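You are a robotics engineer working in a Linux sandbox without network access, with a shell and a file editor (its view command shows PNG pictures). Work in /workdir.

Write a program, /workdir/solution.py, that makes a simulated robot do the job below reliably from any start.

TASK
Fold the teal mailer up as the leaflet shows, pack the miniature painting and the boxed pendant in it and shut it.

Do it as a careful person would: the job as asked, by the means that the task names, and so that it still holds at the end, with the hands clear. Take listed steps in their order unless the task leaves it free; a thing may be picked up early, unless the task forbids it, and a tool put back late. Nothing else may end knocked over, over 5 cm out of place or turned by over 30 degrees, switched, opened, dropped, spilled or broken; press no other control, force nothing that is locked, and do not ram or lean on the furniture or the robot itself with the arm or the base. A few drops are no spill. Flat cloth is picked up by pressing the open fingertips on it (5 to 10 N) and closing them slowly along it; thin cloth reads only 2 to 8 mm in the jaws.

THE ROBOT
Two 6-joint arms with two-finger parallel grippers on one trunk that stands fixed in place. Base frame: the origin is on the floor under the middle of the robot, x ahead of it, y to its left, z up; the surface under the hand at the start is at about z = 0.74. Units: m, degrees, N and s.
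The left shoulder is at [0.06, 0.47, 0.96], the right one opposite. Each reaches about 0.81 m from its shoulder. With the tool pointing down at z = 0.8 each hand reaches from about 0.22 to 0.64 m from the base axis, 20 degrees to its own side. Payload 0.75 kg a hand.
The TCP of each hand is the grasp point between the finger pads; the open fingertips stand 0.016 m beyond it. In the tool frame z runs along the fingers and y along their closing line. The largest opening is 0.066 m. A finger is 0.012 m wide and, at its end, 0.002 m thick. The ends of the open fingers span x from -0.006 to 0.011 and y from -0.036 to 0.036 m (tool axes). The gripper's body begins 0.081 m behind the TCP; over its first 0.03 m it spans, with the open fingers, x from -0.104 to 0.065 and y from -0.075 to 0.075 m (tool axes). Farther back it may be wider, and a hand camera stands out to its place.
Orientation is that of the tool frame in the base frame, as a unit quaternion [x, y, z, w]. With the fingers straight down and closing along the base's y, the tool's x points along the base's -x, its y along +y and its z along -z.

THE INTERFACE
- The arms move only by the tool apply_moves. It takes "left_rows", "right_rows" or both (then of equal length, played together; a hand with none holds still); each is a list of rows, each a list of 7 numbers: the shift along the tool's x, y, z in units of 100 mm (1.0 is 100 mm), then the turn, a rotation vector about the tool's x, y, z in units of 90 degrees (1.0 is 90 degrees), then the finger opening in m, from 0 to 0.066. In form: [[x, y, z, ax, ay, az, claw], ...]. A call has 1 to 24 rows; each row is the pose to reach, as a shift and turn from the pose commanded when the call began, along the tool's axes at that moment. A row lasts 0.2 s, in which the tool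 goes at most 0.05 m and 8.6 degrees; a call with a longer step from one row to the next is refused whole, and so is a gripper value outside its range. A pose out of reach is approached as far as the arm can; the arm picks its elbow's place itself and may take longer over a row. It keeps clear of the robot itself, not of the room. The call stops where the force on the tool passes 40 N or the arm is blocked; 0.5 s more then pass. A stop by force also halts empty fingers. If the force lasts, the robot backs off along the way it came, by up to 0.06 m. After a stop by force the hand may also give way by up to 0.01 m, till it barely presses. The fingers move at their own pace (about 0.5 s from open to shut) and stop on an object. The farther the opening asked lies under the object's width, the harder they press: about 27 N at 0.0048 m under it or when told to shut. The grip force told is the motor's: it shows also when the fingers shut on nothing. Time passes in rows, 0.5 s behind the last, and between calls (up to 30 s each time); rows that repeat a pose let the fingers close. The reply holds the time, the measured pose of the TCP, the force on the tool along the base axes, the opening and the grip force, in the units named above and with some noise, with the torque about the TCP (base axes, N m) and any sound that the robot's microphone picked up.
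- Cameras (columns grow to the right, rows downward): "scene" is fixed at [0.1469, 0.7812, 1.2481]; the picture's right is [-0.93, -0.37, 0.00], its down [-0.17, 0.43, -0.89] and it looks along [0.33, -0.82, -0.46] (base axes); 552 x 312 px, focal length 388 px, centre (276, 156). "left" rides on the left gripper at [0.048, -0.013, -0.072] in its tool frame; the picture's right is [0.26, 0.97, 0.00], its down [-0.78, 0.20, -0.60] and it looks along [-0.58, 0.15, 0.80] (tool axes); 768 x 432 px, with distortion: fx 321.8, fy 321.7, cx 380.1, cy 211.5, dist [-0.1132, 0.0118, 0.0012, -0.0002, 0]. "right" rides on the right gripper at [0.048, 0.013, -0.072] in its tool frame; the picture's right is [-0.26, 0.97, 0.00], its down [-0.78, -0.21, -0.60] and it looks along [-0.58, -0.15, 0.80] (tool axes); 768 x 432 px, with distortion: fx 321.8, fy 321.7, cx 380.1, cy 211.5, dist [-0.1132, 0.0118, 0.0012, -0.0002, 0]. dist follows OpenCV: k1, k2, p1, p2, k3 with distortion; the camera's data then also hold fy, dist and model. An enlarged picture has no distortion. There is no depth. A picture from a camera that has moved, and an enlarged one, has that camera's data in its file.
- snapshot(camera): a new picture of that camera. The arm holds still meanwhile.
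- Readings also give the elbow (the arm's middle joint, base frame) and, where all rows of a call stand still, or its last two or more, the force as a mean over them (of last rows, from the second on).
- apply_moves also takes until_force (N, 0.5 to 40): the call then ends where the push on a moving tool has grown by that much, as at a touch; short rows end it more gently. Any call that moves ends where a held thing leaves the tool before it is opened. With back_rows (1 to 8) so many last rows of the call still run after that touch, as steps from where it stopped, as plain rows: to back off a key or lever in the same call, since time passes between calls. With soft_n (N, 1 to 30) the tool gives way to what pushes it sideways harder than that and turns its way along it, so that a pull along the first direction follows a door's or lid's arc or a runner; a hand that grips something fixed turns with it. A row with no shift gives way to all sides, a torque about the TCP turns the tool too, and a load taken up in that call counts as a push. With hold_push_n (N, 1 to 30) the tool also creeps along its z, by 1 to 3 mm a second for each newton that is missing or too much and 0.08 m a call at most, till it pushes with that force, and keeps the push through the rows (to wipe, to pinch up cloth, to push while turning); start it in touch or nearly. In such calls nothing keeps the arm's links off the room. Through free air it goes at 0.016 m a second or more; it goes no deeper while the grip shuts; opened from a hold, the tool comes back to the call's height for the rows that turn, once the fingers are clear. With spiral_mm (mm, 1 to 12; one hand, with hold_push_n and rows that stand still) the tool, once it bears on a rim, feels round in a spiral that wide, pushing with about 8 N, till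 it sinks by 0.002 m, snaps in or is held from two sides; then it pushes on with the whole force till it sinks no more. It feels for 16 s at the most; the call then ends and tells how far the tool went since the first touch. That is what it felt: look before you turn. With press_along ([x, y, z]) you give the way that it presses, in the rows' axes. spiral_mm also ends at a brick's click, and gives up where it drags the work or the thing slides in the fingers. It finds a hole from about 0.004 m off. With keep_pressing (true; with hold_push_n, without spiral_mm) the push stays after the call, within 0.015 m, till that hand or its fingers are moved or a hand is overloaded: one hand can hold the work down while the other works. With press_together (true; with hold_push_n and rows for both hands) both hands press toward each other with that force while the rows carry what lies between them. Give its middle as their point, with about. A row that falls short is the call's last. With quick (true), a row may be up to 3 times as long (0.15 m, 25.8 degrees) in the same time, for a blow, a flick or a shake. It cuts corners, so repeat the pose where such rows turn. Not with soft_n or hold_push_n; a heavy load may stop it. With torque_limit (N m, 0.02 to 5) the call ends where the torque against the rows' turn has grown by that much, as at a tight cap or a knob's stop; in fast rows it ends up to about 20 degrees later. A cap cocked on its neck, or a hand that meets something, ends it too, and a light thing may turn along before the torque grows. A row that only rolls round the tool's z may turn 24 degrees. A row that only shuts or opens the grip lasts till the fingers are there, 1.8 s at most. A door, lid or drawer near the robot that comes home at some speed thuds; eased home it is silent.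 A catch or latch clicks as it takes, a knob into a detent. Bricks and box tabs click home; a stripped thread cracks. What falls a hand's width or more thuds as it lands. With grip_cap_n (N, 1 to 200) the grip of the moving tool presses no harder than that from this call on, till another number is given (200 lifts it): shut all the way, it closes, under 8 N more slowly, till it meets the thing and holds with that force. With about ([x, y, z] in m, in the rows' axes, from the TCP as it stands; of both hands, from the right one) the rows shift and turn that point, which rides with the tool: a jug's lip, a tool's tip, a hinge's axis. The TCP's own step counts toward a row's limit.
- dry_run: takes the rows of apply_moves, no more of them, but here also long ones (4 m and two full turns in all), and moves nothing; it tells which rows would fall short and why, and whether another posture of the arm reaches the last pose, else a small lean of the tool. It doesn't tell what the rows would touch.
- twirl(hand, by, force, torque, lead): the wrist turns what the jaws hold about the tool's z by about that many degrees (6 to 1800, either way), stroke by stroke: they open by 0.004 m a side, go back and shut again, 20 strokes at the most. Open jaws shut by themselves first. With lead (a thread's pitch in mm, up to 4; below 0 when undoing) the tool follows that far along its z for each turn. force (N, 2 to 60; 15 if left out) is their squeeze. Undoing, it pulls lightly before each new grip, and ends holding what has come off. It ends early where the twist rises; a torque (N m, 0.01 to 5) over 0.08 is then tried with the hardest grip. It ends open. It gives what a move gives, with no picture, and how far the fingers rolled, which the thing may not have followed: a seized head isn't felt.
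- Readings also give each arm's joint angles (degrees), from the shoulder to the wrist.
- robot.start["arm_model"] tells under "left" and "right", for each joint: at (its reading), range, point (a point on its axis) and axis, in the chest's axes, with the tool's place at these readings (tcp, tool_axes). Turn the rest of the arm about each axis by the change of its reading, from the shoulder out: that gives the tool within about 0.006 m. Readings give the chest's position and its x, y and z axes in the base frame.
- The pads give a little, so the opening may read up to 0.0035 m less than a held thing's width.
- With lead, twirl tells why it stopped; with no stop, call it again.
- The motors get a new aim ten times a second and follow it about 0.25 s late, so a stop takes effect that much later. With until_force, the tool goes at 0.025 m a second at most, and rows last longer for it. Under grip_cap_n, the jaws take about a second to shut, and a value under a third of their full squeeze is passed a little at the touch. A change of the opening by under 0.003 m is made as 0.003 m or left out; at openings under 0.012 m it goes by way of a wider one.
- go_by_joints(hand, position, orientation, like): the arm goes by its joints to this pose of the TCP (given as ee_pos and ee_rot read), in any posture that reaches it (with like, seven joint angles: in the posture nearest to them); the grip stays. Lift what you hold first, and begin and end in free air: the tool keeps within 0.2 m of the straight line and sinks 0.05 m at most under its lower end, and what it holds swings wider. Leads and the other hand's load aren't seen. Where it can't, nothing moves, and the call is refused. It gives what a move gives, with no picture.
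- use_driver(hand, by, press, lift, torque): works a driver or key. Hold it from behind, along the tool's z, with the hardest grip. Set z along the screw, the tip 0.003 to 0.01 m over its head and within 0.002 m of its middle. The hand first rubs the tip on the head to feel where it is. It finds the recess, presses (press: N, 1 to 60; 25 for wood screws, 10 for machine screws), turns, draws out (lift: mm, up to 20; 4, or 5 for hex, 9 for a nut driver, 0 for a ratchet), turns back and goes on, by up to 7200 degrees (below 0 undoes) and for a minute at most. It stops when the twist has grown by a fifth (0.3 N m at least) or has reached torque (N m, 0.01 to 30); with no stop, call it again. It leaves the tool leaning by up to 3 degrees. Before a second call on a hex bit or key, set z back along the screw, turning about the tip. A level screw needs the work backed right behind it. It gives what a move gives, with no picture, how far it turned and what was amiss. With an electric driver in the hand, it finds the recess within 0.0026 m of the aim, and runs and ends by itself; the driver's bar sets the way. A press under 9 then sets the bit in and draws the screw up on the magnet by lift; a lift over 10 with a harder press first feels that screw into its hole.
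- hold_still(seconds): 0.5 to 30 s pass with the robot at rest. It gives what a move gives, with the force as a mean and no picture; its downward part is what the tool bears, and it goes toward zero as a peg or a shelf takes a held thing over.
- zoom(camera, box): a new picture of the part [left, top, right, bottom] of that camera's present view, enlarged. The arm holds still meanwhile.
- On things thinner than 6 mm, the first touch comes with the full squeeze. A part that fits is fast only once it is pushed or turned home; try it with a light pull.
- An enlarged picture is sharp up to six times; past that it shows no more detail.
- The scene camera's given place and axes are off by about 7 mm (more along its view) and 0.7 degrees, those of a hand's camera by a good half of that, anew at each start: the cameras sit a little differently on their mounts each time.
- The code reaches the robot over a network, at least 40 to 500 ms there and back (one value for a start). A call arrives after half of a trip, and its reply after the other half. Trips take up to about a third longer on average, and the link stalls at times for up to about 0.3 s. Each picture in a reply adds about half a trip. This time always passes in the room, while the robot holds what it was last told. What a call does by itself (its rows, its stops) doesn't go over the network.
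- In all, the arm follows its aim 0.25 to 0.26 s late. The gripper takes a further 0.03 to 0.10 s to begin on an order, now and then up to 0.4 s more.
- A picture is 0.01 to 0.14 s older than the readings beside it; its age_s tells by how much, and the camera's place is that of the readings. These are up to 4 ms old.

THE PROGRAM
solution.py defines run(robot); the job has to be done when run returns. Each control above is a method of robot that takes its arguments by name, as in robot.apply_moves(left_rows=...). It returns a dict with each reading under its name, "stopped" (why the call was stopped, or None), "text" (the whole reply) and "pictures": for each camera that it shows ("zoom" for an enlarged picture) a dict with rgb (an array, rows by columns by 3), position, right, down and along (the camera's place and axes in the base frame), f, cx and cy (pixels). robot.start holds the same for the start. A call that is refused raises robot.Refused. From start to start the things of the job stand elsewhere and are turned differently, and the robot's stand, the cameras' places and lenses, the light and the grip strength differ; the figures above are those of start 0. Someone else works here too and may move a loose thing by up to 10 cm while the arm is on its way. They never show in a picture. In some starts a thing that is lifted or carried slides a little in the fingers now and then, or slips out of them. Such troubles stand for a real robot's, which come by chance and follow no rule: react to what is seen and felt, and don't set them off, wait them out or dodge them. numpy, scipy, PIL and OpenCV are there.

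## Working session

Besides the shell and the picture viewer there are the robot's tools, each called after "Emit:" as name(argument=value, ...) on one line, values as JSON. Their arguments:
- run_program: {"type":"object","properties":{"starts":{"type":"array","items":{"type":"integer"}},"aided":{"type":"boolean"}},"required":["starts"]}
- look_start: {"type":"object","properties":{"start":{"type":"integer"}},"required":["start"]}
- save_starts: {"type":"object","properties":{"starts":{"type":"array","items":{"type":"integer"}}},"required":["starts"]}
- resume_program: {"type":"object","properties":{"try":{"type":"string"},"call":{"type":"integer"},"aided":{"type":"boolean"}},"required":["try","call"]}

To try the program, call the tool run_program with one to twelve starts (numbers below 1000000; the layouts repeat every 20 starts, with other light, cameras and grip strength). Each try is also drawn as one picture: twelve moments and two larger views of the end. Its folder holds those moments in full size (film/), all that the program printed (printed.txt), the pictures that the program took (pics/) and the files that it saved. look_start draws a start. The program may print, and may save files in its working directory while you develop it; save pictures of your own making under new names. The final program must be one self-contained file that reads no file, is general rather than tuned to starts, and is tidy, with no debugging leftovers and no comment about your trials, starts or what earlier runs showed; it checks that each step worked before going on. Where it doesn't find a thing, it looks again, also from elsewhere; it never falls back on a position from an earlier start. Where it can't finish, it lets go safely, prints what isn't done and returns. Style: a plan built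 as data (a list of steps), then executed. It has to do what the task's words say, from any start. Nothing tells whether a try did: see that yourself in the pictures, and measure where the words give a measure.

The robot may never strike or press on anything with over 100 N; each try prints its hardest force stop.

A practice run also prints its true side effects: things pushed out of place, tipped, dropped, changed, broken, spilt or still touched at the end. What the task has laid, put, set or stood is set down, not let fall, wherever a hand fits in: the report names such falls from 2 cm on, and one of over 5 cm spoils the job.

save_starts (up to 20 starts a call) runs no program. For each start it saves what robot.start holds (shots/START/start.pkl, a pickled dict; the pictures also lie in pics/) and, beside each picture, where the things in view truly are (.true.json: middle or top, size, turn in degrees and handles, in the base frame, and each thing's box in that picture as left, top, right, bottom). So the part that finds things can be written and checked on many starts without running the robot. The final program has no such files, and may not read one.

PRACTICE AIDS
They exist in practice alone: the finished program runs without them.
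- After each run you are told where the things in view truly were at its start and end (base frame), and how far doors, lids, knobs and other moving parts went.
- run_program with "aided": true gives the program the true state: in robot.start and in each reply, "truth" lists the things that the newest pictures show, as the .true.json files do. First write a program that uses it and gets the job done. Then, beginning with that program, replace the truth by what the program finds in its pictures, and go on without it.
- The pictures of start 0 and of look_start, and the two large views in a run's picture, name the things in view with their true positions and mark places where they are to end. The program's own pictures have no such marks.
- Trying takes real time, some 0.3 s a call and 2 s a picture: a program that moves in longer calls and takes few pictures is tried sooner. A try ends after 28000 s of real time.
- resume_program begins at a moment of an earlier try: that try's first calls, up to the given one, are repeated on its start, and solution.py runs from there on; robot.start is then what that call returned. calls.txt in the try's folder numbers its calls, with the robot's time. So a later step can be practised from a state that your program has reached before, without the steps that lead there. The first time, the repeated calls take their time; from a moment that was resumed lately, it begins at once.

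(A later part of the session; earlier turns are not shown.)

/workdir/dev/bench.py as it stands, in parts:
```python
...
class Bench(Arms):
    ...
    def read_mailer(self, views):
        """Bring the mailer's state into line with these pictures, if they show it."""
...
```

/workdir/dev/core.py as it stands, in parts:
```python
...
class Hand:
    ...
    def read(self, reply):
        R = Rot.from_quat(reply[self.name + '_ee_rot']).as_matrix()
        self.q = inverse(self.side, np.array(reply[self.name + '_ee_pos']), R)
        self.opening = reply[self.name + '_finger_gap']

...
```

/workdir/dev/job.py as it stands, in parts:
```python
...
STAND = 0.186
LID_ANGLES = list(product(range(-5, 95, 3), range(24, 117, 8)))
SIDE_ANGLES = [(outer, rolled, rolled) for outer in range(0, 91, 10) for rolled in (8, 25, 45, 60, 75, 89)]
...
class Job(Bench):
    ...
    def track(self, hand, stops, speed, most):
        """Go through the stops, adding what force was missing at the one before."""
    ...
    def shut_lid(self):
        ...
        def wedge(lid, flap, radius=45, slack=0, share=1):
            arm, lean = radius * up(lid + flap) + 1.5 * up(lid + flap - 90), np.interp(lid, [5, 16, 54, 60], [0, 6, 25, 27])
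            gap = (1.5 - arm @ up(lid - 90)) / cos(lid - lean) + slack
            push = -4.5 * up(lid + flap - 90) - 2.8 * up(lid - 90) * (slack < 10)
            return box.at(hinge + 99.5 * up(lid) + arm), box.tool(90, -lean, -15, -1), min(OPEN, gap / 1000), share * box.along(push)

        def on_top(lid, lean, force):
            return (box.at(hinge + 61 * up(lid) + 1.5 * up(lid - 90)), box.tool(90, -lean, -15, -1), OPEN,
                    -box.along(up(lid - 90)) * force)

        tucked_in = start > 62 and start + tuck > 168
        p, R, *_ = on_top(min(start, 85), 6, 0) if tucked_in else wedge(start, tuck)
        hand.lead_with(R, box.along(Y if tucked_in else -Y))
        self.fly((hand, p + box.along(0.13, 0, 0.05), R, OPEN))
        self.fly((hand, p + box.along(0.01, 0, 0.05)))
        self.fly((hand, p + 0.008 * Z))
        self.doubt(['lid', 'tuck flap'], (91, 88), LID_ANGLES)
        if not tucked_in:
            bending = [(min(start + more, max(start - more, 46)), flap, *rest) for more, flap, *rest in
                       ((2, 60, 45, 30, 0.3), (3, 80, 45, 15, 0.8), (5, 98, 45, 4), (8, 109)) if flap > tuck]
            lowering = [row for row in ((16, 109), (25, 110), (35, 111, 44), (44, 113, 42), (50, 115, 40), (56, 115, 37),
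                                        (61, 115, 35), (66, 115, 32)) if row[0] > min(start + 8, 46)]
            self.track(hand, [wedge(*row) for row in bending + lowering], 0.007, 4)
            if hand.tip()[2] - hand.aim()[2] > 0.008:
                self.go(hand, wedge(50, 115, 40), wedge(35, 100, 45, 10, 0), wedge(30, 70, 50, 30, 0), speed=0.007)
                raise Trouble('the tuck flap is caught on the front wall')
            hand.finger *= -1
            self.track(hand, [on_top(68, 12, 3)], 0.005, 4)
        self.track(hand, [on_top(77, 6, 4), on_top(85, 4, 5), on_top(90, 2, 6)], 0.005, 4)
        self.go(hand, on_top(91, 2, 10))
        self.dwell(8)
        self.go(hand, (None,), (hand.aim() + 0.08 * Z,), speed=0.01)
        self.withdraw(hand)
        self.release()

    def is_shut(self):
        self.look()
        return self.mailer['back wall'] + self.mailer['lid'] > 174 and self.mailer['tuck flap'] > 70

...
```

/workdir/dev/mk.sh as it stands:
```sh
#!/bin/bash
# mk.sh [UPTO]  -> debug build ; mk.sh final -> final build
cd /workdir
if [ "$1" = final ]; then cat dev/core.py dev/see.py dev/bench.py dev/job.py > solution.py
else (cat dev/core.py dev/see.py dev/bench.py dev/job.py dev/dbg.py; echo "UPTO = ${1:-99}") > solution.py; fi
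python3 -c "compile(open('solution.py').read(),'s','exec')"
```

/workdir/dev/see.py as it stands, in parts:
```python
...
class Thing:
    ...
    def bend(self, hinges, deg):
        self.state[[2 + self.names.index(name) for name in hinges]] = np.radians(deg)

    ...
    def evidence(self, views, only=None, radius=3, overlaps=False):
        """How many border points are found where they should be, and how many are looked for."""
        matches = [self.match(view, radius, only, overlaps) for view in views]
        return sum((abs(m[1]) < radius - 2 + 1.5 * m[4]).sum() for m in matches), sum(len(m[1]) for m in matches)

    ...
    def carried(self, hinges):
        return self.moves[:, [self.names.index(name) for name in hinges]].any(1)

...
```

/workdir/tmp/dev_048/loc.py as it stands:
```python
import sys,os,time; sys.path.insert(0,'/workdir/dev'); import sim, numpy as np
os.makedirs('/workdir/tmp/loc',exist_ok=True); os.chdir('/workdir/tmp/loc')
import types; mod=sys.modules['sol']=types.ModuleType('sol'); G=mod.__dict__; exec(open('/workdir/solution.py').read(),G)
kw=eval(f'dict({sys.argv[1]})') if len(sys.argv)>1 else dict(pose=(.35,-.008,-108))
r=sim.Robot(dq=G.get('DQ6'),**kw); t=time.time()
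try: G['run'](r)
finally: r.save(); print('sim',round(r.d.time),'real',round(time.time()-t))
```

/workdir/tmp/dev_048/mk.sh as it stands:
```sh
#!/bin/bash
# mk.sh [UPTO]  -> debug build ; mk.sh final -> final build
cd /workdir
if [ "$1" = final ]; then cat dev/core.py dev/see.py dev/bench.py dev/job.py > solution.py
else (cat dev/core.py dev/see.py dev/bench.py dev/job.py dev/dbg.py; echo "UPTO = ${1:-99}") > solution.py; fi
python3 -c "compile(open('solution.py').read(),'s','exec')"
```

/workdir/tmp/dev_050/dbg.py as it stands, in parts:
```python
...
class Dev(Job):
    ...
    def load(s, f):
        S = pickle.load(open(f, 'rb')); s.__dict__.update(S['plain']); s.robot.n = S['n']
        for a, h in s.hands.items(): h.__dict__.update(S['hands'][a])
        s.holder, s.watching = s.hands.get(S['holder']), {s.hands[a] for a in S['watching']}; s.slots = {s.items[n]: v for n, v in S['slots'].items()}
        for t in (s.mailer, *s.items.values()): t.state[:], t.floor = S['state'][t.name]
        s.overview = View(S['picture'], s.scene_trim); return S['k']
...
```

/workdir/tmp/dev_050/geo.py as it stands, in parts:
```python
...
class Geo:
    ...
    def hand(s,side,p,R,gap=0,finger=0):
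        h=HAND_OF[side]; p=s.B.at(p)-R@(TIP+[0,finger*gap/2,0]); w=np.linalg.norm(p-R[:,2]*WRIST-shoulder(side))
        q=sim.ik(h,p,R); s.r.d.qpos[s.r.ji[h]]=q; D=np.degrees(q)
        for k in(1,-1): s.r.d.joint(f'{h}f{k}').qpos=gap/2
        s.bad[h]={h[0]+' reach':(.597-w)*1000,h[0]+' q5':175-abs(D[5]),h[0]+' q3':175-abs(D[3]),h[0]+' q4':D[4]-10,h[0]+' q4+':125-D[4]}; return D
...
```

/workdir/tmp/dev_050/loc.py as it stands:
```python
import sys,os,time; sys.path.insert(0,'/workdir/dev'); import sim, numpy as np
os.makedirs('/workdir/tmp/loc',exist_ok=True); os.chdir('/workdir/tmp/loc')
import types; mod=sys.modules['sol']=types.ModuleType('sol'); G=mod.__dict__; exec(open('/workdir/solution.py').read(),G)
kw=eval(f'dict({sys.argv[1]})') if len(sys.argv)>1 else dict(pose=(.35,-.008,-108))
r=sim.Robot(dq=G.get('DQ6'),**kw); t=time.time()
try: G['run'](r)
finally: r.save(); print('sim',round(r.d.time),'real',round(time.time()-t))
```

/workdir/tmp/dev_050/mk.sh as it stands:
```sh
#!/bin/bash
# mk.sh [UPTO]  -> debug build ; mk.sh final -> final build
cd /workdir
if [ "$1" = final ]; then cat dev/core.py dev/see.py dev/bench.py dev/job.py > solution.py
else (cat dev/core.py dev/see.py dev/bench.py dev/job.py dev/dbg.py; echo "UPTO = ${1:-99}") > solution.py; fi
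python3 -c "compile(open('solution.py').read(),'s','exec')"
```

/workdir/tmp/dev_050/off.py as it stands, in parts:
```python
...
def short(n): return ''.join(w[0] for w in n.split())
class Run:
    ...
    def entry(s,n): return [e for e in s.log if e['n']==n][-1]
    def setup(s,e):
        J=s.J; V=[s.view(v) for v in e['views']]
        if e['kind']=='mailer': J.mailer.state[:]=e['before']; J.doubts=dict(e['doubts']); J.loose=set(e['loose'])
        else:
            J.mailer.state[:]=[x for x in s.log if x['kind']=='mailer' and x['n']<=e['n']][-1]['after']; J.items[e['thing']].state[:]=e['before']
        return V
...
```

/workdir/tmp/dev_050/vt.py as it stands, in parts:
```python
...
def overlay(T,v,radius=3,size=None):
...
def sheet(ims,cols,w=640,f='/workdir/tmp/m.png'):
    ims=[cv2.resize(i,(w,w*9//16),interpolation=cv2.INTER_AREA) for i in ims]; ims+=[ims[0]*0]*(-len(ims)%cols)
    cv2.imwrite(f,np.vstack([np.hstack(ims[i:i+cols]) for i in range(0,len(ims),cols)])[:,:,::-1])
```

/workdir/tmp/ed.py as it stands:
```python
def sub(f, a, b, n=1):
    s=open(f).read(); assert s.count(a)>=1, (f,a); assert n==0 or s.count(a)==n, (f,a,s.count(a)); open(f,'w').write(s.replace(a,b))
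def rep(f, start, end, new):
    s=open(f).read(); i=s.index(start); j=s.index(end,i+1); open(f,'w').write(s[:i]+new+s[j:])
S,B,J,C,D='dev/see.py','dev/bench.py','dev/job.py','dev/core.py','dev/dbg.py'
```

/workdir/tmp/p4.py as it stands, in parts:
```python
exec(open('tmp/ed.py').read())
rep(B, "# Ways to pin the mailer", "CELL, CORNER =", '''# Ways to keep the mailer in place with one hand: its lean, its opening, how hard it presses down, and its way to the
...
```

```bash
cd /workdir; python3 - <<'E'
exec(open('tmp/ed.py').read())
sub(J,"(61, 115, 35), (66, 115, 32)) if row","(61, 115, 35), (66, 115, 31)) if row")
sub(J,"""            hand.finger *= -1
            self.track(hand, [on_top(68, 12, 3)], 0.005, 4)
""","""            self.track(hand, [wedge(71, 113, 24), wedge(75, 109, 17, 0, 0.7)], 0.005, 4)
            hand.finger *= -1
""")
sub(J,"self.track(hand, [on_top(77, 6, 4), on_top(85, 4, 5), on_top(90, 2, 6)], 0.005, 4)","self.track(hand, [on_top(78, 6, 4), on_top(85, 4, 5), on_top(90, 2, 6)], 0.005, 4)")
E
dev/mk.sh; FROM=31 TO=32 timeout 550 python3 dev/loc.py "pose=(.358,0,-90),angles={$(cat tmp/A.txt),'tuck flap':45}" | cut -c1-600; grep -n -m36 'mv\|ACT' tmp/loc/log.txt | cut -c1-160 | tail -18
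```

```text
1 {'flat': array([355.,   0., -90.]), 'home': array([355.,   0., -90.])}
1 find the things True x1 [358 -0 -90] bw=91 fw=89 lbe=90 lfe=90 liw=89 llw=95 low=90 lwt=90 rbe=90 rfe=90 riw=89 rlw=95 row=90 rwt=90 tf=45
     touch [] near [] 
32 shut the lid False x5 [318 4 -86] bw=92 fw=83 lbe=90 lfe=90 liw=89 llw=95 low=89 lwt=87 l=51 rbe=90 rfe=90 riw=89 rlw=95 row=90 rwt=86 tf=75
     touch ['r:tuck flap', 'l:back wall', 'r:lid'] near ['left rail|lid -0', 'left rail|tuck flap 0', 'left rail|left lid wing 9', 'left d405|left lid wing 17', 'left d405|lid 18'] 
step 32, 284 s, real 20 s; shut the lid x5 False
sim 284 real 20
21:  19    32   mv  r [  2. -36.  94.] e[-2.6 -1.2  2.9] g45 f[-2.  6. -8.] [358 2 -90] l=46 tf=111
22:  20    33   mv  r [  2. -37.  86.] e[-2.5 -0.1  4.6] g43 f[-2.  7. -7.] [358 2 -90] l=49 tf=115
23:  21    34   mv  r [  2. -39.  80.] e[-1.5  2.2  2.3] g42 f[-2.  7. -7.] [358 1 -90] l=52 tf=118
24:  22    34   mv  r [  2. -40.  74.] e[-1.4  3.2  4.6] g42 f[-1.  6. -7.] [358 1 -90] l=54
25:  23    35   mv  r [  2. -41.  70.] e[-1.1  2.3  3.9] g40 f[-1.  6. -6.] [359 1 -90] l=60
26:  24    36   mv  r [  2. -43.  69.] e[-0.9  6.3  5. ] g35 f[-0.  4. -2.] [359 1 -90] l=64 tf=121
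27:  25    37   mv  r [  2. -46.  69.] e[1.8 8.3 2.8] g29 f[ 2.  1. -3.] [357 -2 -89] l=69 tf=129
28:  26    38   mv  r [ 2. -9. 74.] e[1.2 3.3 1.6] g66 f[-0. -1. -4.] [360 -2 -89] fw=84 l=76 tf=98
29:  27    39   mv  r [  2. -10.  67.] e[ 1.4  2.6 -0.8] g66 f[-0. -1. -6.] [359 -2 -89] l=85 tf=93
30:  28    40   mv  r [  2. -10.  62.] e[ 1.6  1.5 -0.9] g66 f[ 0. -1. -6.] [358 -2 -89] l=91 tf=89
31:  29    41   mv  r [  2. -10.  61.] e[1.6 1.6 0.1] g66 f[ -0.   0. -10.] [358 -2 -89] 
32:  31    51   mv  r [  2. -10. 141.] e[0.7 3.  5.5] g66 [351 -1 -90] fw=89 l=51 tf=75
33:  32    54   mv  r [200. -38. 170.] e[0.3 0.5 0.7] g66 [351 -1 -90] 
34:  33    56   mv  l [170.  70. 100.] e[2.9 3.  3.6] g-1 [351 -1 -90] 
35:  35    66   mv  l [200. -38. 170.] e[ 1.2  1.  -0. ] g66 [351 -1 -90] 
36:  35    66 ACT shut the lid
37:  37    75   mv  l [170.  70. 100.] e[0.4 0.8 0.2] g-1 [351 -1 -90] 
38:  38    76   mv  l [100.  85.  55.] e[-1.3 -1.5 -0.5] g-1 [351 -1 -90] 
```

```bash
cd /workdir; python3 - <<'E'
exec(open('tmp/ed.py').read())
sub(J,"[wedge(71, 113, 24), wedge(75, 109, 17, 0, 0.7)]","[wedge(71, 111, 24, 2), wedge(76, 105, 17, 4, 0.7)]")
E
dev/mk.sh; ls runs | grep '04[3-6]'; tail -30 runs/046*/printed.txt | cut -c1-200; cp runs/050_start1/state29.pkl state.pkl; python3 - <<'E'
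import pickle
S=pickle.load(open('/workdir/state.pkl','rb')); print(S['k'],S['n'],S['holder'],S['watching'],S['plain']['doubts'],S['plain']['loose']); S['k']=31; pickle.dump(S,open('/workdir/state.pkl','wb'))
E
grep -n "^62[5-9]\| 62[5-9]" runs/050_start1/calls.txt | cut -c1-100
```

```text
043_start6
044_start6
045_start6
046_start6
NOTE ['taken']
NOTE ['taken']
   grip aim [  5.  54. 182.] err [ 0.3 -0.6 -0.8] g 2 push [0. 0. 0.] felt [ 2. -1.  4.] [368.  -1.] y-94 t0 llw=94 rlw=94
   30 aim [  5.  33. 178.] err [-0.3 -4.3  0.4] g 2 push [ 0.  0. -4.] felt [-7.  3.  3.] [369.  -1.] y-95 t0 llw=94 l=7 rlw=94 tf=24
   60 aim [  5.  25. 169.] err [-2.3 -2.   0.2] g 2 push [ 0.  0. -4.] felt [ 0. -2.  8.] [373.   0.] y-95 t0 llw=94 l=7 rlw=94 tf=56
   87 aim [  5.  23. 159.] err [-2.3 -1.2 -0.5] g 2 push [ 0.  0. -4.] felt [ 6. -2.  7.] [373.   0.] y-95 t0 llw=94 l=6 rlw=94 tf=84
   off aim [ 26. -13. 207.] err [-1.2 -1.3 -0.4] g 20 push [0. 0. 0.] felt [-9.  2. -3.] [372.  -2.] y-96 t0 llw=94 rlw=94 tf=47
== step 27 done, call 360, t 643 [372.  -2.] y-96 t0 bw=90 fw=90 lbe=89 lfe=89 liw=87 llw=94 low=90 lwt=92 rbe=89 rfe=89 riw=88 rlw=94 row=90 rwt=92 tf=47
   (2, 60) aim [  2.  10. 182.] err [-0.2  0.8  1.2] g 66 push [ 0.   0.2 -1.5] felt [-12.  10.   2.] [372.  -2.] y-96 t0 llw=94 l=4 rlw=94 tf=56
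   (3, 80) aim [  2.   3. 167.] err [-0.5  0.2 -0.7] g 59 push [ 0.2  0.3 -4.5] felt [-9.  7.  2.] [372.  -2.] y-96 t0 llw=94 l=7 rlw=94 tf=77
   (5, 98) aim [  2.  -1. 151.] err [-0.5 -0.6 -0.4] g 49 push [ 1.   0.1 -4.9] felt [-12.   8.   3.] [372.  -2.] y-96 t0 llw=94 l=9 rlw=94 tf=96
   (8, 108) aim [  2.  -3. 141.] err [-0.1 -1.2 -0.5] g 43 push [ 1.4 -0.2 -4.6] felt [-9.  4.  3.] [372.  -2.] y-96 t0 llw=94 l=12 rlw=94 tf=109
== step 28 done, call 369, t 654 [372.  -2.] y-96 t0 bw=91 fw=90 lbe=89 lfe=89 liw=87 llw=94 low=90 lwt=92 l=12 rbe=90 rfe=89 riw=88 rlw=94 row=90 rwt=92 tf=109
   (16, 107) aim [  2. -14. 133.] err [ 0.9  1.9 -1.6] g 44 push [ 0. -0. -5.] felt [-10.   7.   3.] [372.  -2.] y-96 t0 llw=94 l=13 rlw=94 tf=114
   (25, 106) aim [  2. -25. 123.] err [0.8 2.5 0.5] g 47 push [ 0.7 -0.9 -3.9] felt [-10.   6.   1.] [372.  -2.] y-96 t0 llw=94 l=20 rlw=94 tf=112
   (35, 106) aim [  2. -35. 109.] err [ 0.2 -0.7 -0.3] g 47 push [ 0.7 -1.3 -4.1] felt [-8.  4.  3.] [372.  -2.] y-96 t0 llw=94 l=33 rlw=94 tf=109
   (45, 107) aim [  2. -41.  93.] err [-0.9 -3.1  1.3] g 47 push [ 0.3 -1.  -4.2] felt [-1.  1.  5.] [372.  -2.] y-96 t0 llw=94 l=44 rlw=94 tf=107
   (54, 108) aim [  2. -44.  78.] err [-3.8 -4.4 -2.9] g 47 push [-1.   0.1 -5.7] felt [-1. -1.  8.] [374.  -2.] y-96 t0 llw=94 l=58 rlw=94 tf=105
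   (60, 108) aim [  2. -45.  69.] err [-3.8 -1.8  3. ] g 49 push [ 3.7 -1.2 -1.6] felt [-2. -2. 16.] [375.  -2.] y-96 t0 llw=94 l=58 rlw=94 tf=106
   (68, 108) aim [  2. -45.  59.] err [-0.7 -1.4 -2.3] g 51 push [ 4.2 -1.5 -2.3] felt [-2. -0.  6.] [377.  -2.] y-96 t0 llw=94 l=71 rlw=94 tf=103
   70 aim [ 2.  0. 80.] err [ 0.4  3.8 -3.1] g 66 push [-0.  -1.  -2.8] felt [ 1.  1. -1.] [375.  -5.] y-94 t0 llw=94 l=73 rlw=94 tf=102
   77 aim [ 2. -2. 74.] err [-0.3  3.5 -0.9] g 66 push [-0.  -0.9 -3.9] felt [ 9. -3.  5.] [374.  -4.] y-94 t0 llw=94 l=78 rlw=94 tf=100
   85 aim [ 2. -3. 67.] err [ 0.1  2.2 -1.4] g 66 push [ 3.  -2.6 -2.6] felt [ 6. -2.  4.] [373.  -4.] y-94 t0 llw=94 l=87 rlw=94 tf=93
   90 aim [ 2. -4. 62.] err [ 0.8  0.6 -0.9] g 66 push [ 4.4 -3.5 -2. ] felt [ 7. -3.  5.] [373.  -4.] y-94 t0 llw=94 l=91 rlw=94 tf=88
   pressed aim [ 2. -4. 61.] err [-0.6  1.7 -0.2] g 66 push [  0.    0.2 -10. ] felt [ 9. -5. 15.] [373.  -3.] y-94 t0 llw=94 l=92 rlw=94 tf=88
   off aim [  2.  -4. 141.] err [-0.   3.8  1.1] g 66 push [0. 0. 0.] felt [-3.  1. -5.] [374.  -3.] y-94 t0 bw=91 fw=89 lbe=89 lfe=89 liw=87 llw=94 low=90 lwt=92 l=92 rbe=90 rfe=89 riw=88 rlw=94 row=
== step 29 done, call 390, t 682 [374.  -3.] y-94 t0 bw=91 fw=89 lbe=89 lfe=89 liw=87 llw=94 low=90 lwt=92 l=92 rbe=90 rfe=89 riw=88 rlw=94 row=90 rwt=91 tf=88
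29 628 None [1, -1] {} {'back wall', 'lid', 'front wall', 'left lid wing', 'right lid wing', 'tuck flap'}
323:323 627.0 s apply_moves
324:324 628.0 s apply_moves
325:325 629.3 s apply_moves
625:625 1104.0 s apply_moves
626:626 1104.1 s zoom
627:627 1104.2 s snapshot
628:628 1104.4 s snapshot
629:629 1107.9 s apply_moves
```

Emit:
resume_program(try="050_start1", call=628, aided=true)

```text
start 1: the program ran to its end; ended at 1179 s after 45 calls; force stops 1, the hardest at 40 N; side effects: none; picture: runs/051_start1/film.png
truly, at the start (base frame, m): teal mailer middle [0.361, 0.066, 0.741], turned -61.0 degrees; miniature painting middle [0.398, 0.318, 0.748], turned -85.0 degrees; teal mailer inside top [0.364, 0.068, 0.743], turned -61.0 degrees; boxed pendant middle [0.401, -0.309, 0.749], turned -57.0 degrees; teal mailer left back ear middle [0.379, 0.199, 0.741], turned to 0.0 degrees (shut 90.0, open 0.0); teal mailer left outer wall middle [0.304, 0.17, 0.741], turned to -0.0 degrees (shut 90.0, open 0.0); teal mailer left wall top middle [0.288, 0.198, 0.741], turned to -0.0 degrees (shut 90.0, open 0.0); teal mailer left lid wing middle [0.454, 0.23, 0.741], turned to 0.0 degrees (shut 90.0, open 0.0); teal mailer back wall middle [0.432, 0.105, 0.741], turned to -0.0 degrees (shut 90.0, open 0.0); teal mailer left inner wall middle [0.273, 0.226, 0.741], turned to -0.0 degrees (shut 90.0, open 0.0); teal mailer lid middle [0.501, 0.143, 0.741], turned to -0.0 degrees (shut 90.0, open 0.0); teal mailer left front ear middle [0.239, 0.122, 0.741], turned to -0.0 degrees (shut 90.0, open 0.0); teal mailer right front ear middle [0.343, -0.066, 0.741], turned to -0.0 degrees (shut 90.0, open 0.0); teal mailer front wall middle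 [0.29, 0.027, 0.741], turned to 0.0 degrees (shut 90.0, open 0.0); teal mailer tuck flap middle [0.568, 0.18, 0.741], turned to -0.0 degrees (shut 90.0, open 0.0); teal mailer right back ear middle [0.482, 0.01, 0.741], turned to 0.0 degrees (shut 90.0, open 0.0)
truly, at the end (base frame, m): teal mailer middle [0.366, -0.003, 0.741], turned -93.0 degrees; teal mailer right wall top middle [0.362, -0.088, 0.8], turned to 90.6 degrees (shut 90.0, open 0.0); teal mailer left wall top middle [0.371, 0.082, 0.801], turned to 89.2 degrees (shut 90.0, open 0.0); teal mailer right outer wall middle [0.362, -0.092, 0.771], turned to 89.5 degrees (shut 90.0, open 0.0); teal mailer right inner wall middle [0.362, -0.084, 0.772], turned to 88.7 degrees (shut 90.0, open 0.0); teal mailer right lid wing middle [0.364, -0.078, 0.777], turned to 94.6 degrees (shut 90.0, open 0.0); teal mailer left outer wall middle [0.371, 0.085, 0.771], turned to 89.5 degrees (shut 90.0, open 0.0); teal mailer left inner wall middle [0.371, 0.078, 0.772], turned to 90.1 degrees (shut 90.0, open 0.0); teal mailer left lid wing middle [0.372, 0.072, 0.777], turned to 94.7 degrees (shut 90.0, open 0.0); teal mailer lid middle [0.367, -0.003, 0.798], turned to 91.4 degrees (shut 90.0, open 0.0); teal mailer front wall middle [0.315, 0.0, 0.771], turned to 89.3 degrees (shut 90.0, open 0.0); teal mailer tuck flap middle [0.318, -0.001, 0.77], turned to 88.1 degrees (shut 90.0, open 0.0); teal mailer back wall middle [0.417, -0.006, 0.771], turned to 91.1 degrees (shut 90.0, open 0.0)
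truly, parts that move: teal mailer left back ear turns from 90 (shut) to 0 (open) degrees: 0 at the start, -7.2 to 162.9 on the way, 89.5 at the end; teal mailer left outer wall turns from 90 (shut) to 0 (open) degrees: -0 at the start, -0.1 to 91.5 on the way, 89.5 at the end; teal mailer left wall top turns from 90 (shut) to 0 (open) degrees: -0 at the start, -0 to 91.4 on the way, 89.2 at the end; teal mailer left lid wing turns from 90 (shut) to 0 (open) degrees: 0 at the start, 0 to 172 on the way, 94.7 at the end; teal mailer back wall turns from 90 (shut) to 0 (open) degrees: -0 at the start, -0 to 91.3 on the way, 91.1 at the end; teal mailer left inner wall turns from 90 (shut) to 0 (open) degrees: -0 at the start, -0.1 to 109.3 on the way, 90.1 at the end; teal mailer lid turns from 90 (shut) to 0 (open) degrees: -0 at the start, -0.1 to 91.5 on the way, 91.4 at the end; teal mailer left front ear turns from 90 (shut) to 0 (open) degrees: -0 at the start, -22.4 to 160.8 on the way, 89.4 at the end
step 32, 1179 s, real 210 s;
```

```bash
cd /workdir; cut -c1-230 runs/051_start1/log.txt
```

```text
 631  1104 LOOK True ['198/207', '243/263', '224/246'] [375.2  -2.5 -93.2]  off [ 4.2  0.5 -0.2] lwt 92/89 liw 87/90 llw 101/95 rlw 98/95
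 631  1104 ACT shut the lid
 633  1115   mv  l [170.  70. 100.] e[-1.5 -1.6  1.7] g0 [371 -3 -93] bw=91 fw=90 lbe=90 lfe=89 liw=90 llw=95 low=90 lwt=89 l=4 rbe=90 rfe=89 riw=89 rlw=95 row=90 rwt=91 tf=43
 634  1116   mv  l [100.  85.  55.] e[-0.3  0.6  3.6] g0 [371 -3 -93] 
 636  1116 LOOK True ['191/199', '196/217'] [375.1  -0.  -93.3]  off [ 4.1  3.  -0.3] lwt 92/89 liw 87/90 llw 98/95
 637  1118   mv  l [ 8. 70. 45.] e[-2.  -1.1 -1.6] g0 [371 -3 -93] 
 638  1120   mv  l [ 8. 56. 45.] e[ 0.9  2.4 -1.9] g0 [371 -3 -93] 
 639  1120   mv  l [ 8. 56. 45.] e[ 0.9  2.1 -1.8] g0 [371 -3 -93] 
 641  1120 LOOK True ['184/189', '196/217'] [375.1   0.4 -93.3]  off [ 4.1  3.4 -0.3] lwt 92/89 liw 87/90
 642  1124   mv  r [132.   8. 241.] e[-0.4 -1.1  0.3] g66 [371 -3 -93] 
 643  1126   mv  r [ 12.   8. 241.] e[ 0.6 -1.9 -0.6] g66 [371 -3 -93] 
 644  1127   mv  r [  2.   8. 199.] e[ 1.3  2.7 -0.8] g66 [371 -3 -93] 
 645  1128   mv  r [  2.  -3. 178.] e[-1.2 -0.3  3.1] g66 f[-0. -1. -1.] [371 -3 -93] l=9 tf=53
 646  1130   mv  r [  2.  -9. 162.] e[-1.6 -2.9 -0.1] g61 f[ 0. -0. -5.] [371 -3 -93] l=12 tf=76
 647  1131   mv  r [  2. -11. 146.] e[-1.8 -2.5  0.7] g51 f[ 0. -1. -6.] [371 -3 -93] l=14 tf=95
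 648  1132   mv  r [  2. -12. 135.] e[-1.6 -0.3  0.6] g45 f[ 1.  0. -6.] [371 -3 -93] l=16 tf=110
 649  1133   mv  r [  2. -16. 131.] e[ 0.8  0.2 -1.3] g45 f[ 2.  0. -6.] [371 -3 -93] tf=113
 650  1134   mv  r [  2. -26. 120.] e[1.7 4.2 1.8] g45 f[ 2.  1. -5.] [371 -3 -93] l=21 tf=115
 651  1135   mv  r [  2. -34. 106.] e[2.  6.8 2. ] g45 f[ 1.  1. -6.] [371 -3 -93] l=29 tf=120
 652  1137   mv  r [  2. -38.  94.] e[1.9 4.7 2.6] g44 f[ 1.  1. -6.] [371 -3 -93] l=39
 653  1138   mv  r [  2. -39.  86.] e[1.7 3.9 0.7] g43 f[ 0.  1. -7.] [371 -3 -93] l=46 tf=121
 654  1140 NOTE ['stopped in row 1 (right hand): the held thing left the tool; the commanded pose is now the measured one']
 655  1141   mv  r [  2. -41.  80.] e[ 4.1 -1.8 -8.5] g41 f[-0.  1. -7.] [370 -5 -93] l=63 tf=118
 656  1142   mv  r [  2. -42.  74.] e[ 4.1 -0.1 -3.9] g41 f[-0.  1. -3.] [370 -5 -93] 
 657  1143 NOTE ['stopped in row 3 (right hand): the held thing left the tool; the commanded pose is now the measured one']
 658  1144   mv  r [  2. -43.  70.] e[-0.5  1.5  1.7] g38 f[-3.  2. -2.] [370 -1 -93] tf=121
 659  1145   mv  r [  2. -45.  69.] e[0.2 5.  1.6] g36 f[ 0.  4. -2.] [370 -2 -93] l=66 tf=123
 660  1146   mv  r [  2. -49.  67.] e[3.9 7.8 0.8] g33 f[ 2.  1. -1.] [368 -5 -93] l=70 tf=128
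 661  1148   mv  r [  2. -10.  74.] e[ 3.1  1.7 -1.3] g66 f[ 0. -1. -4.] [368 -4 -93] l=80 tf=98
 662  1149   mv  r [  2. -11.  67.] e[ 2.4  0.5 -1.4] g66 f[-2. -0. -5.] [366 -4 -93] l=87 tf=92
 663  1150   mv  r [  2. -12.  62.] e[ 2.2  1.  -0.1] g66 f[-3.  1. -6.] [366 -4 -93] l=91 tf=88
 664  1151   mv  r [  2. -12.  61.] e[2.1 1.2 0.9] g66 f[ -0.   0. -10.] [366 -3 -93] 
 666  1163   mv  r [  2. -12. 141.] e[2.  3.2 4.2] g66 [366 -3 -93] 
 667  1166   mv  r [203. -44. 170.] e[-1.2 -0.6 -0.6] g66 [366 -3 -93] 
 668  1169   mv  l [170.  70. 100.] e[1.8 0.2 6.2] g0 [366 -3 -93] 
 670  1179   mv  l [196. -66. 170.] e[-0.7 -1.2  1.6] g66 [366 -3 -93] 
 673  1179 LOOK True ['223/227', '171/179', '207/218'] [370.6  -2.3 -93.2] l=84 tf=112 off [ 4.6  0.7 -0.2] lwt 92/89 liw 87/90
 673  1179 STEP 32 shut the lid True x1 [366 -3 -93] bw=91 fw=89 lbe=90 lfe=89 liw=90 llw=95 low=90 lwt=89 l=91 rbe=90 rfe=89 riw=89 rlw=95 row=90 rwt=91 tf=88
```

View /workdir/runs/051_start1/film.png

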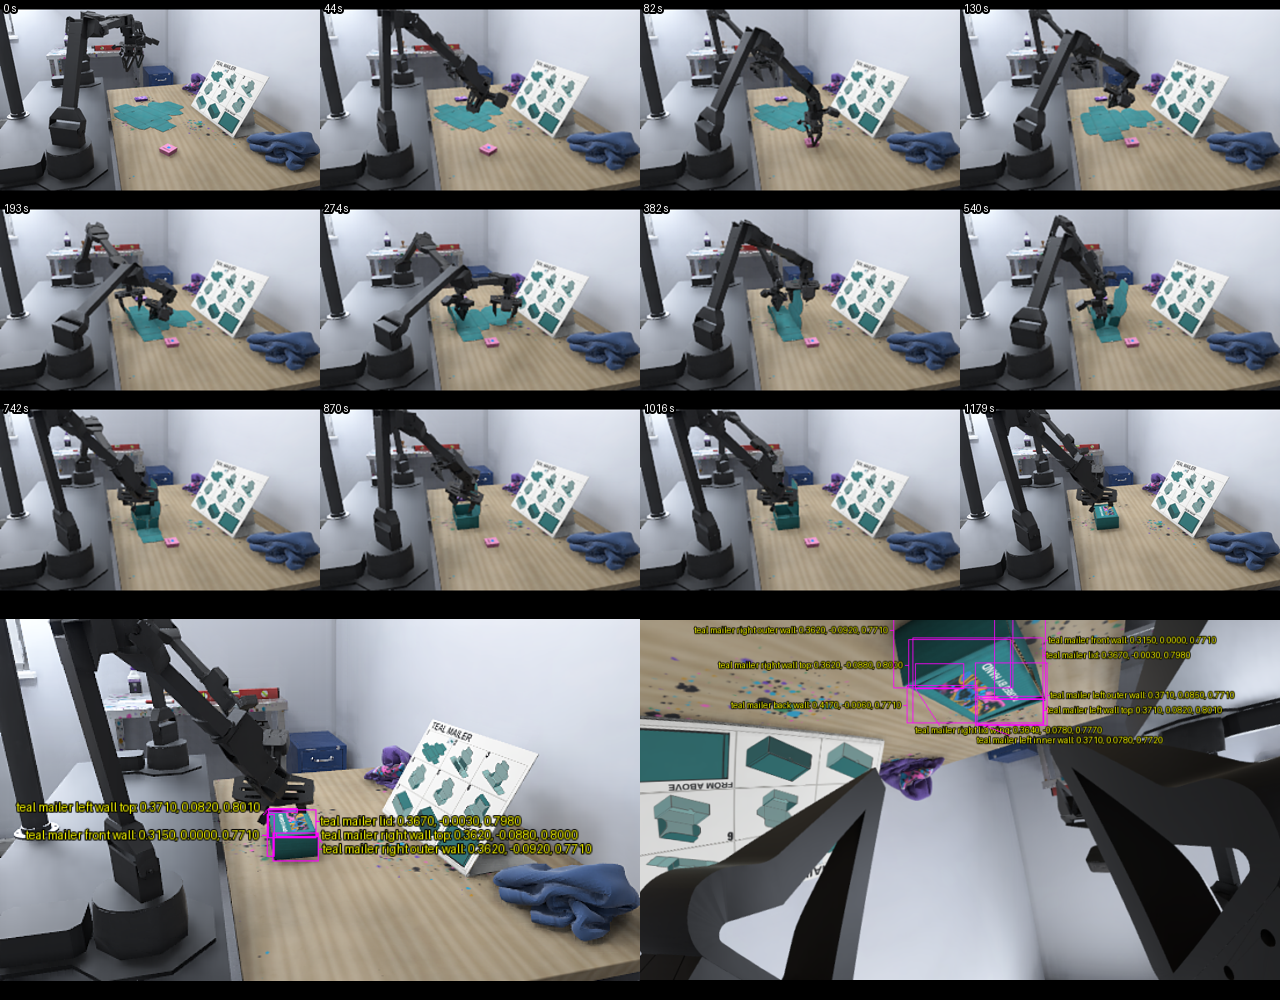

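```bash
cd /workdir
for d in runs/050_start*; do echo $d $(tail -1 $d/printed.txt | cut -c1-50) $(stat -c %y $d/log.txt | cut -c12-19); done; stat -c %y runs/051_start1/log.txt state.pkl; cat tmp/t13.py; cat dev/off.py; ls runs/051_start1/pics
```

```text
runs/050_start1 step 30, 1271 s, real 2861 s; crease the left side 01:22:00
runs/050_start10 step 9, 470 s, real 1049 s; crease the back wall x 00:51:01
runs/050_start11 step 23, 1339 s, real 2834 s; move the boxed penda 01:21:32
runs/050_start14 step 30, 1536 s, real 3583 s; crease the left side 01:33:18
runs/050_start2 step 20, 1074 s, real 2583 s; lay the mailer strai 01:16:38
runs/050_start3 step 9, 510 s, real 995 s; fold the back wall up: 00:50:48
runs/050_start5 step 20, 970 s, real 2313 s; lay the mailer straig 01:12:08
runs/050_start8 step 9, 503 s, real 969 s; fold the back wall up: 00:50:26
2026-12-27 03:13:14.582951236 +0000
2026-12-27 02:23:35.973198654 +0000
exec(open('/workdir/dev/off.py').read())
ims=[]
for a in sys.argv[1:]:
    name,n=a.split(':'); R=Run(name); e=R.entry(int(n)); V=R.setup(e); M=R.J.mailer; R.J.read_mailer(V)
    print(a,{short(k):round(M[k]) for k in M.names[1:] if abs(M[k])>2})
    for v in V: ims.append(overlay(M,v))
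sheet(ims,2,640)
# offline replay of logged looks:  exec(open('/workdir/dev/off.py').read()); R=Run('048_start6')
exec(open('/workdir/dev/vt.py').read()); exec(open('/workdir/dev/bench.py').read())
import json,os
def short(n): return ''.join(w[0] for w in n.split())
class Run:
    def __init__(s,name):
        s.d=d=f'/workdir/runs/{name}'; s.name=name; s.log=pickle.load(open(d+'/views.pkl','rb'))
        S=pickle.load(open(max(glob.glob(d+'/state*.pkl'),key=os.path.getmtime),'rb'))
        calls=[int(l.split()[0]) for l in open(d+'/calls.txt') if l.split()[3] in('snapshot','zoom')]
        pics=sorted((p for p in glob.glob(d+'/pics/*.png') if not os.path.basename(p).startswith('000')),key=lambda p:int(os.path.basename(p).split('_')[0]))
        s.pic=dict(zip(calls,pics)); s.trim={a:h['trim'] for a,h in S['hands'].items()}; s.trim[0]=S['plain']['scene_trim']; s.S=S
        J=s.J=Bench.__new__(Bench); J.mailer=Thing('mailer',teal,3,mailer_parts(),cut=True)
        J.items={i.name:i for i in(Item('miniature painting',purple,51,76,17),Item('boxed pendant',pink,52,52,18))}
        J.hands={a:Hand(a) for a in HAND_OF}
        for h in J.hands.values(): h.box=Frame(J.mailer,h.side)
    def view(s,v):
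        p=s.pic[v['n']]; P=json.load(open(p[:-3]+'json')); P['rgb']=cv2.imread(p)[...,::-1].copy(); return View(P,s.trim[v['side']],H(v['side'],v['q']))
    def entry(s,n): return [e for e in s.log if e['n']==n][-1]
    def setup(s,e):
        J=s.J; V=[s.view(v) for v in e['views']]
        if e['kind']=='mailer': J.mailer.state[:]=e['before']; J.doubts=dict(e['doubts']); J.loose=set(e['loose'])
        else:
            J.mailer.state[:]=[x for x in s.log if x['kind']=='mailer' and x['n']<=e['n']][-1]['after']; J.items[e['thing']].state[:]=e['before']
        return V
    def truth(s,e):
        M=s.J.mailer
        for n in M.names[1:]:
            if n in e['truth']: M.bend([n],e['truth'][n]['now'])
684_right.json
684_right.png
685_zoom.json
685_zoom.png
686_left.json
686_left.png
687_right.json
687_right.png
691_zoom.json
691_zoom.png
692_right.json
692_right.png
696_zoom.json
696_zoom.png
697_right.json
697_right.png
728_zoom.json
728_zoom.png
729_left.json
729_left.png
730_right.json
730_right.png
```

```bash
cd /workdir; cat > tmp/t17.py <<'E'
exec(open('/workdir/dev/off.py').read())
R=Run('051_start1'); 
print(sorted(R.pic.items())[-4:])
ps=sorted(glob.glob('/workdir/runs/051_start1/pics/*.png'))[-3:]
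for n,p in zip((671,672,673),ps): R.pic[n]=p
e=R.entry(673); V=R.setup(e); M=R.J.mailer; R.J.read_mailer(V)
print({short(k):round(M[k]) for k in M.names[1:] if abs(M[k])>2})
ims=[overlay(M,v) for v in V]
only=M.carried(['lid'])
for l in (76,79,82,85,88,91,94):
    o=''
    for t in (48,64,80,88,96,112):
        M.bend(['lid','tuck flap'],(l,t)); g,tr=M.evidence(V,only,4,overlaps=True); o+=f' {g:3d}/{tr:3d}={g-.4*tr:4.0f}'
    print(l,o)
M.bend(['lid','tuck flap'],(91,88)); ims+=[overlay(M,v) for v in V]
sheet(ims,3,520)
E
python3 tmp/t17.py
```

```text
[(11, '/workdir/runs/051_start1/pics/697_right.png'), (12, '/workdir/runs/051_start1/pics/728_zoom.png'), (15, '/workdir/runs/051_start1/pics/729_left.png'), (16, '/workdir/runs/051_start1/pics/730_right.png')]
{'fw': 89, 'bw': 93, 'l': 84, 'tf': 112, 'lfe': 89, 'lbe': 89, 'low': 91, 'lwt': 92, 'liw': 87, 'llw': 97, 'rfe': 89, 'rbe': 89, 'row': 90, 'rwt': 92, 'riw': 87, 'rlw': 93}
76   99/293= -18  98/269= -10 104/264=  -2 135/271=  27 113/231=  21  99/284= -15
79  106/279=  -6 104/254=   2 111/254=   9 141/243=  44 108/164=  42 105/248=   6
82  119/257=  16 120/239=  24 123/235=  29 154/216=  68 117/151=  57 114/159=  50
85  107/223=  18 108/203=  27 116/190=  40 163/170=  95 156/164=  90 153/163=  88
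88  221/319=  93 195/273=  86 163/215=  77 168/171= 100 148/150=  88 147/147=  88
91   90/179=  18  91/164=  25 108/148=  49  87/ 87=  52  87/ 87=  52 114/114=  68
94   90/164=  24  93/158=  30 114/131=  62  87/ 87=  52  91/ 91=  55 109/109=  65
```

View /workdir/tmp/m.png

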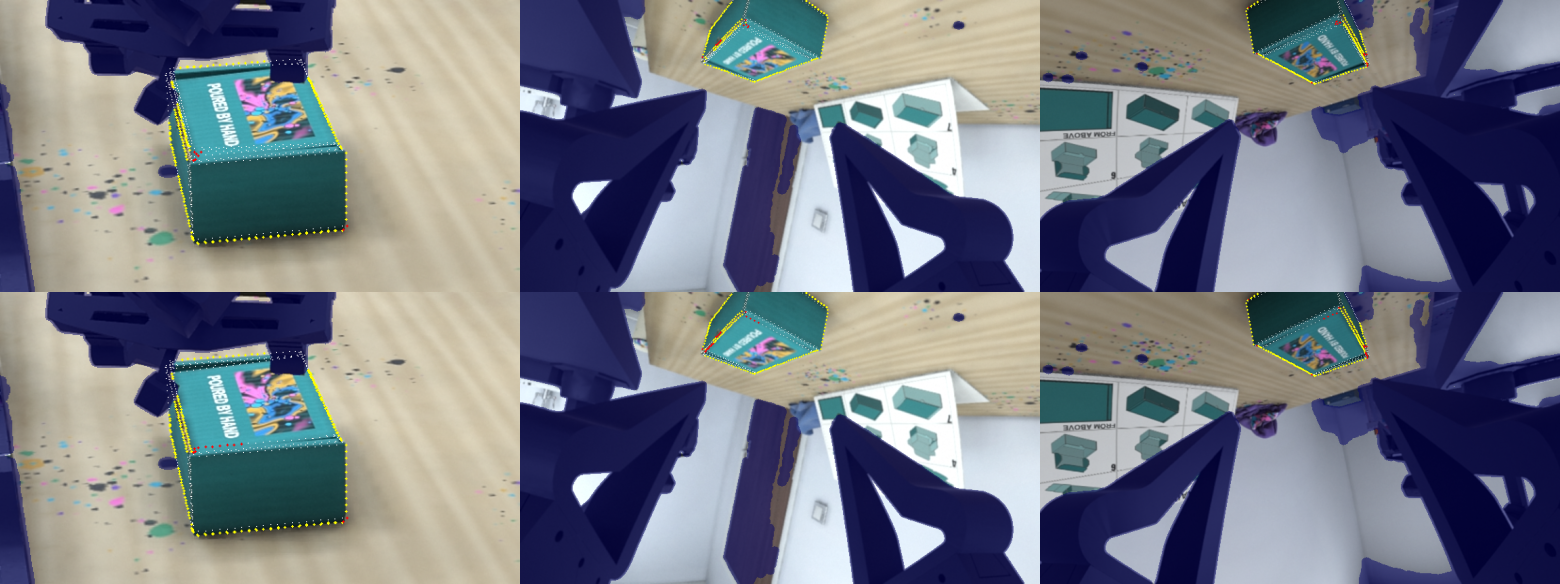

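```bash
cd /workdir; python3 - <<'E'
exec(open('tmp/ed.py').read())
sub(J,"LID_ANGLES = list(product(range(-5, 95, 3), range(24, 117, 8)))","LID_ANGLES = [(lid, flap) for lid, flap in product(range(-5, 95, 3), range(24, 113, 8)) if lid < 66 or 165 < lid + flap < 184]")
sub(J,"tucked_in = start > 62 and start + tuck > 168","tucked_in = start > 62 and start + tuck > 164")
sub(J,"[wedge(71, 111, 24, 2), wedge(76, 105, 17, 4, 0.7)]","[wedge(72, 108, 23, 3, 0.8)]")
sub(J,"return self.mailer['back wall'] + self.mailer['lid'] > 174 and self.mailer['tuck flap'] > 70","return self.mailer['back wall'] + self.mailer['lid'] > 172")
E
dev/mk.sh; python3 tmp/t17.py | sed -n 2p;  FROM=31 TO=32 timeout 550 python3 dev/loc.py "pose=(.358,0,-90),angles={$(cat tmp/A.txt),'tuck flap':45}" | cut -c1-200 | tail -3; grep -n -m31 'mv\|ACT' tmp/loc/log.txt | cut -c1-160 | tail -9; rm -rf tmp/dev_052; mkdir tmp/dev_052; cp dev/{core,see,bench,job,dbg}.py tmp/dev_052
```

```text
{'fw': 89, 'bw': 93, 'l': 84, 'tf': 112, 'lfe': 89, 'lbe': 89, 'low': 91, 'lwt': 92, 'liw': 87, 'llw': 97, 'rfe': 89, 'rbe': 89, 'row': 90, 'rwt': 92, 'riw': 87, 'rlw': 93}
     touch ['r:tuck flap', 'l:back wall', 'r:lid'] near ['left rail|lid -0', 'left rail|tuck flap 0', 'left rail|left lid wing 9', 'left d405|left lid wing 17', 'left d405|lid 18'] 
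step 32, 275 s, real 24 s; shut the lid: the tuck flap is caught on the front wall | shut the lid x5 False
sim 275 real 24
25:  23    35   mv  r [  2. -41.  70.] e[-1.1  2.3  3.9] g40 f[-1.  6. -6.] [359 1 -90] l=60
26:  24    36   mv  r [  2. -45.  68.] e[-0.6  6.8  4.6] g38 f[-0.  3. -2.] [358 0 -90] l=62 tf=119
27:  25    37   mv  r [ 2. -9. 74.] e[0.6 6.  3.8] g66 f[ 0. -1. -4.] [358 -1 -89] fw=84 l=72 tf=99
28:  26    38   mv  r [  2. -10.  67.] e[ 1.6  0.8 -1.8] g66 f[ 0. -2. -6.] [352 -1 -89] l=86 tf=92
29:  27    39   mv  r [  2. -10.  62.] e[ 1.6  1.1 -0.7] g66 f[ 0. -1. -6.] [352 -1 -89] l=91 tf=89
30:  28    40   mv  r [  2. -10.  61.] e[1.6 1.2 0.3] g66 f[  0.   0. -10.] [352 -1 -89] 
31:  30    50   mv  r [  2. -10. 141.] e[0.3 2.4 5.5] g66 [350 -0 -90] l=62 tf=100
32:  31    53   mv  r [200. -38. 170.] e[0.3 0.5 0.7] g66 [350 -0 -90] 
33:  32    56   mv  l [170.  70. 100.] e[2.9 3.  3.6] g-1 [350 -0 -90] 
```

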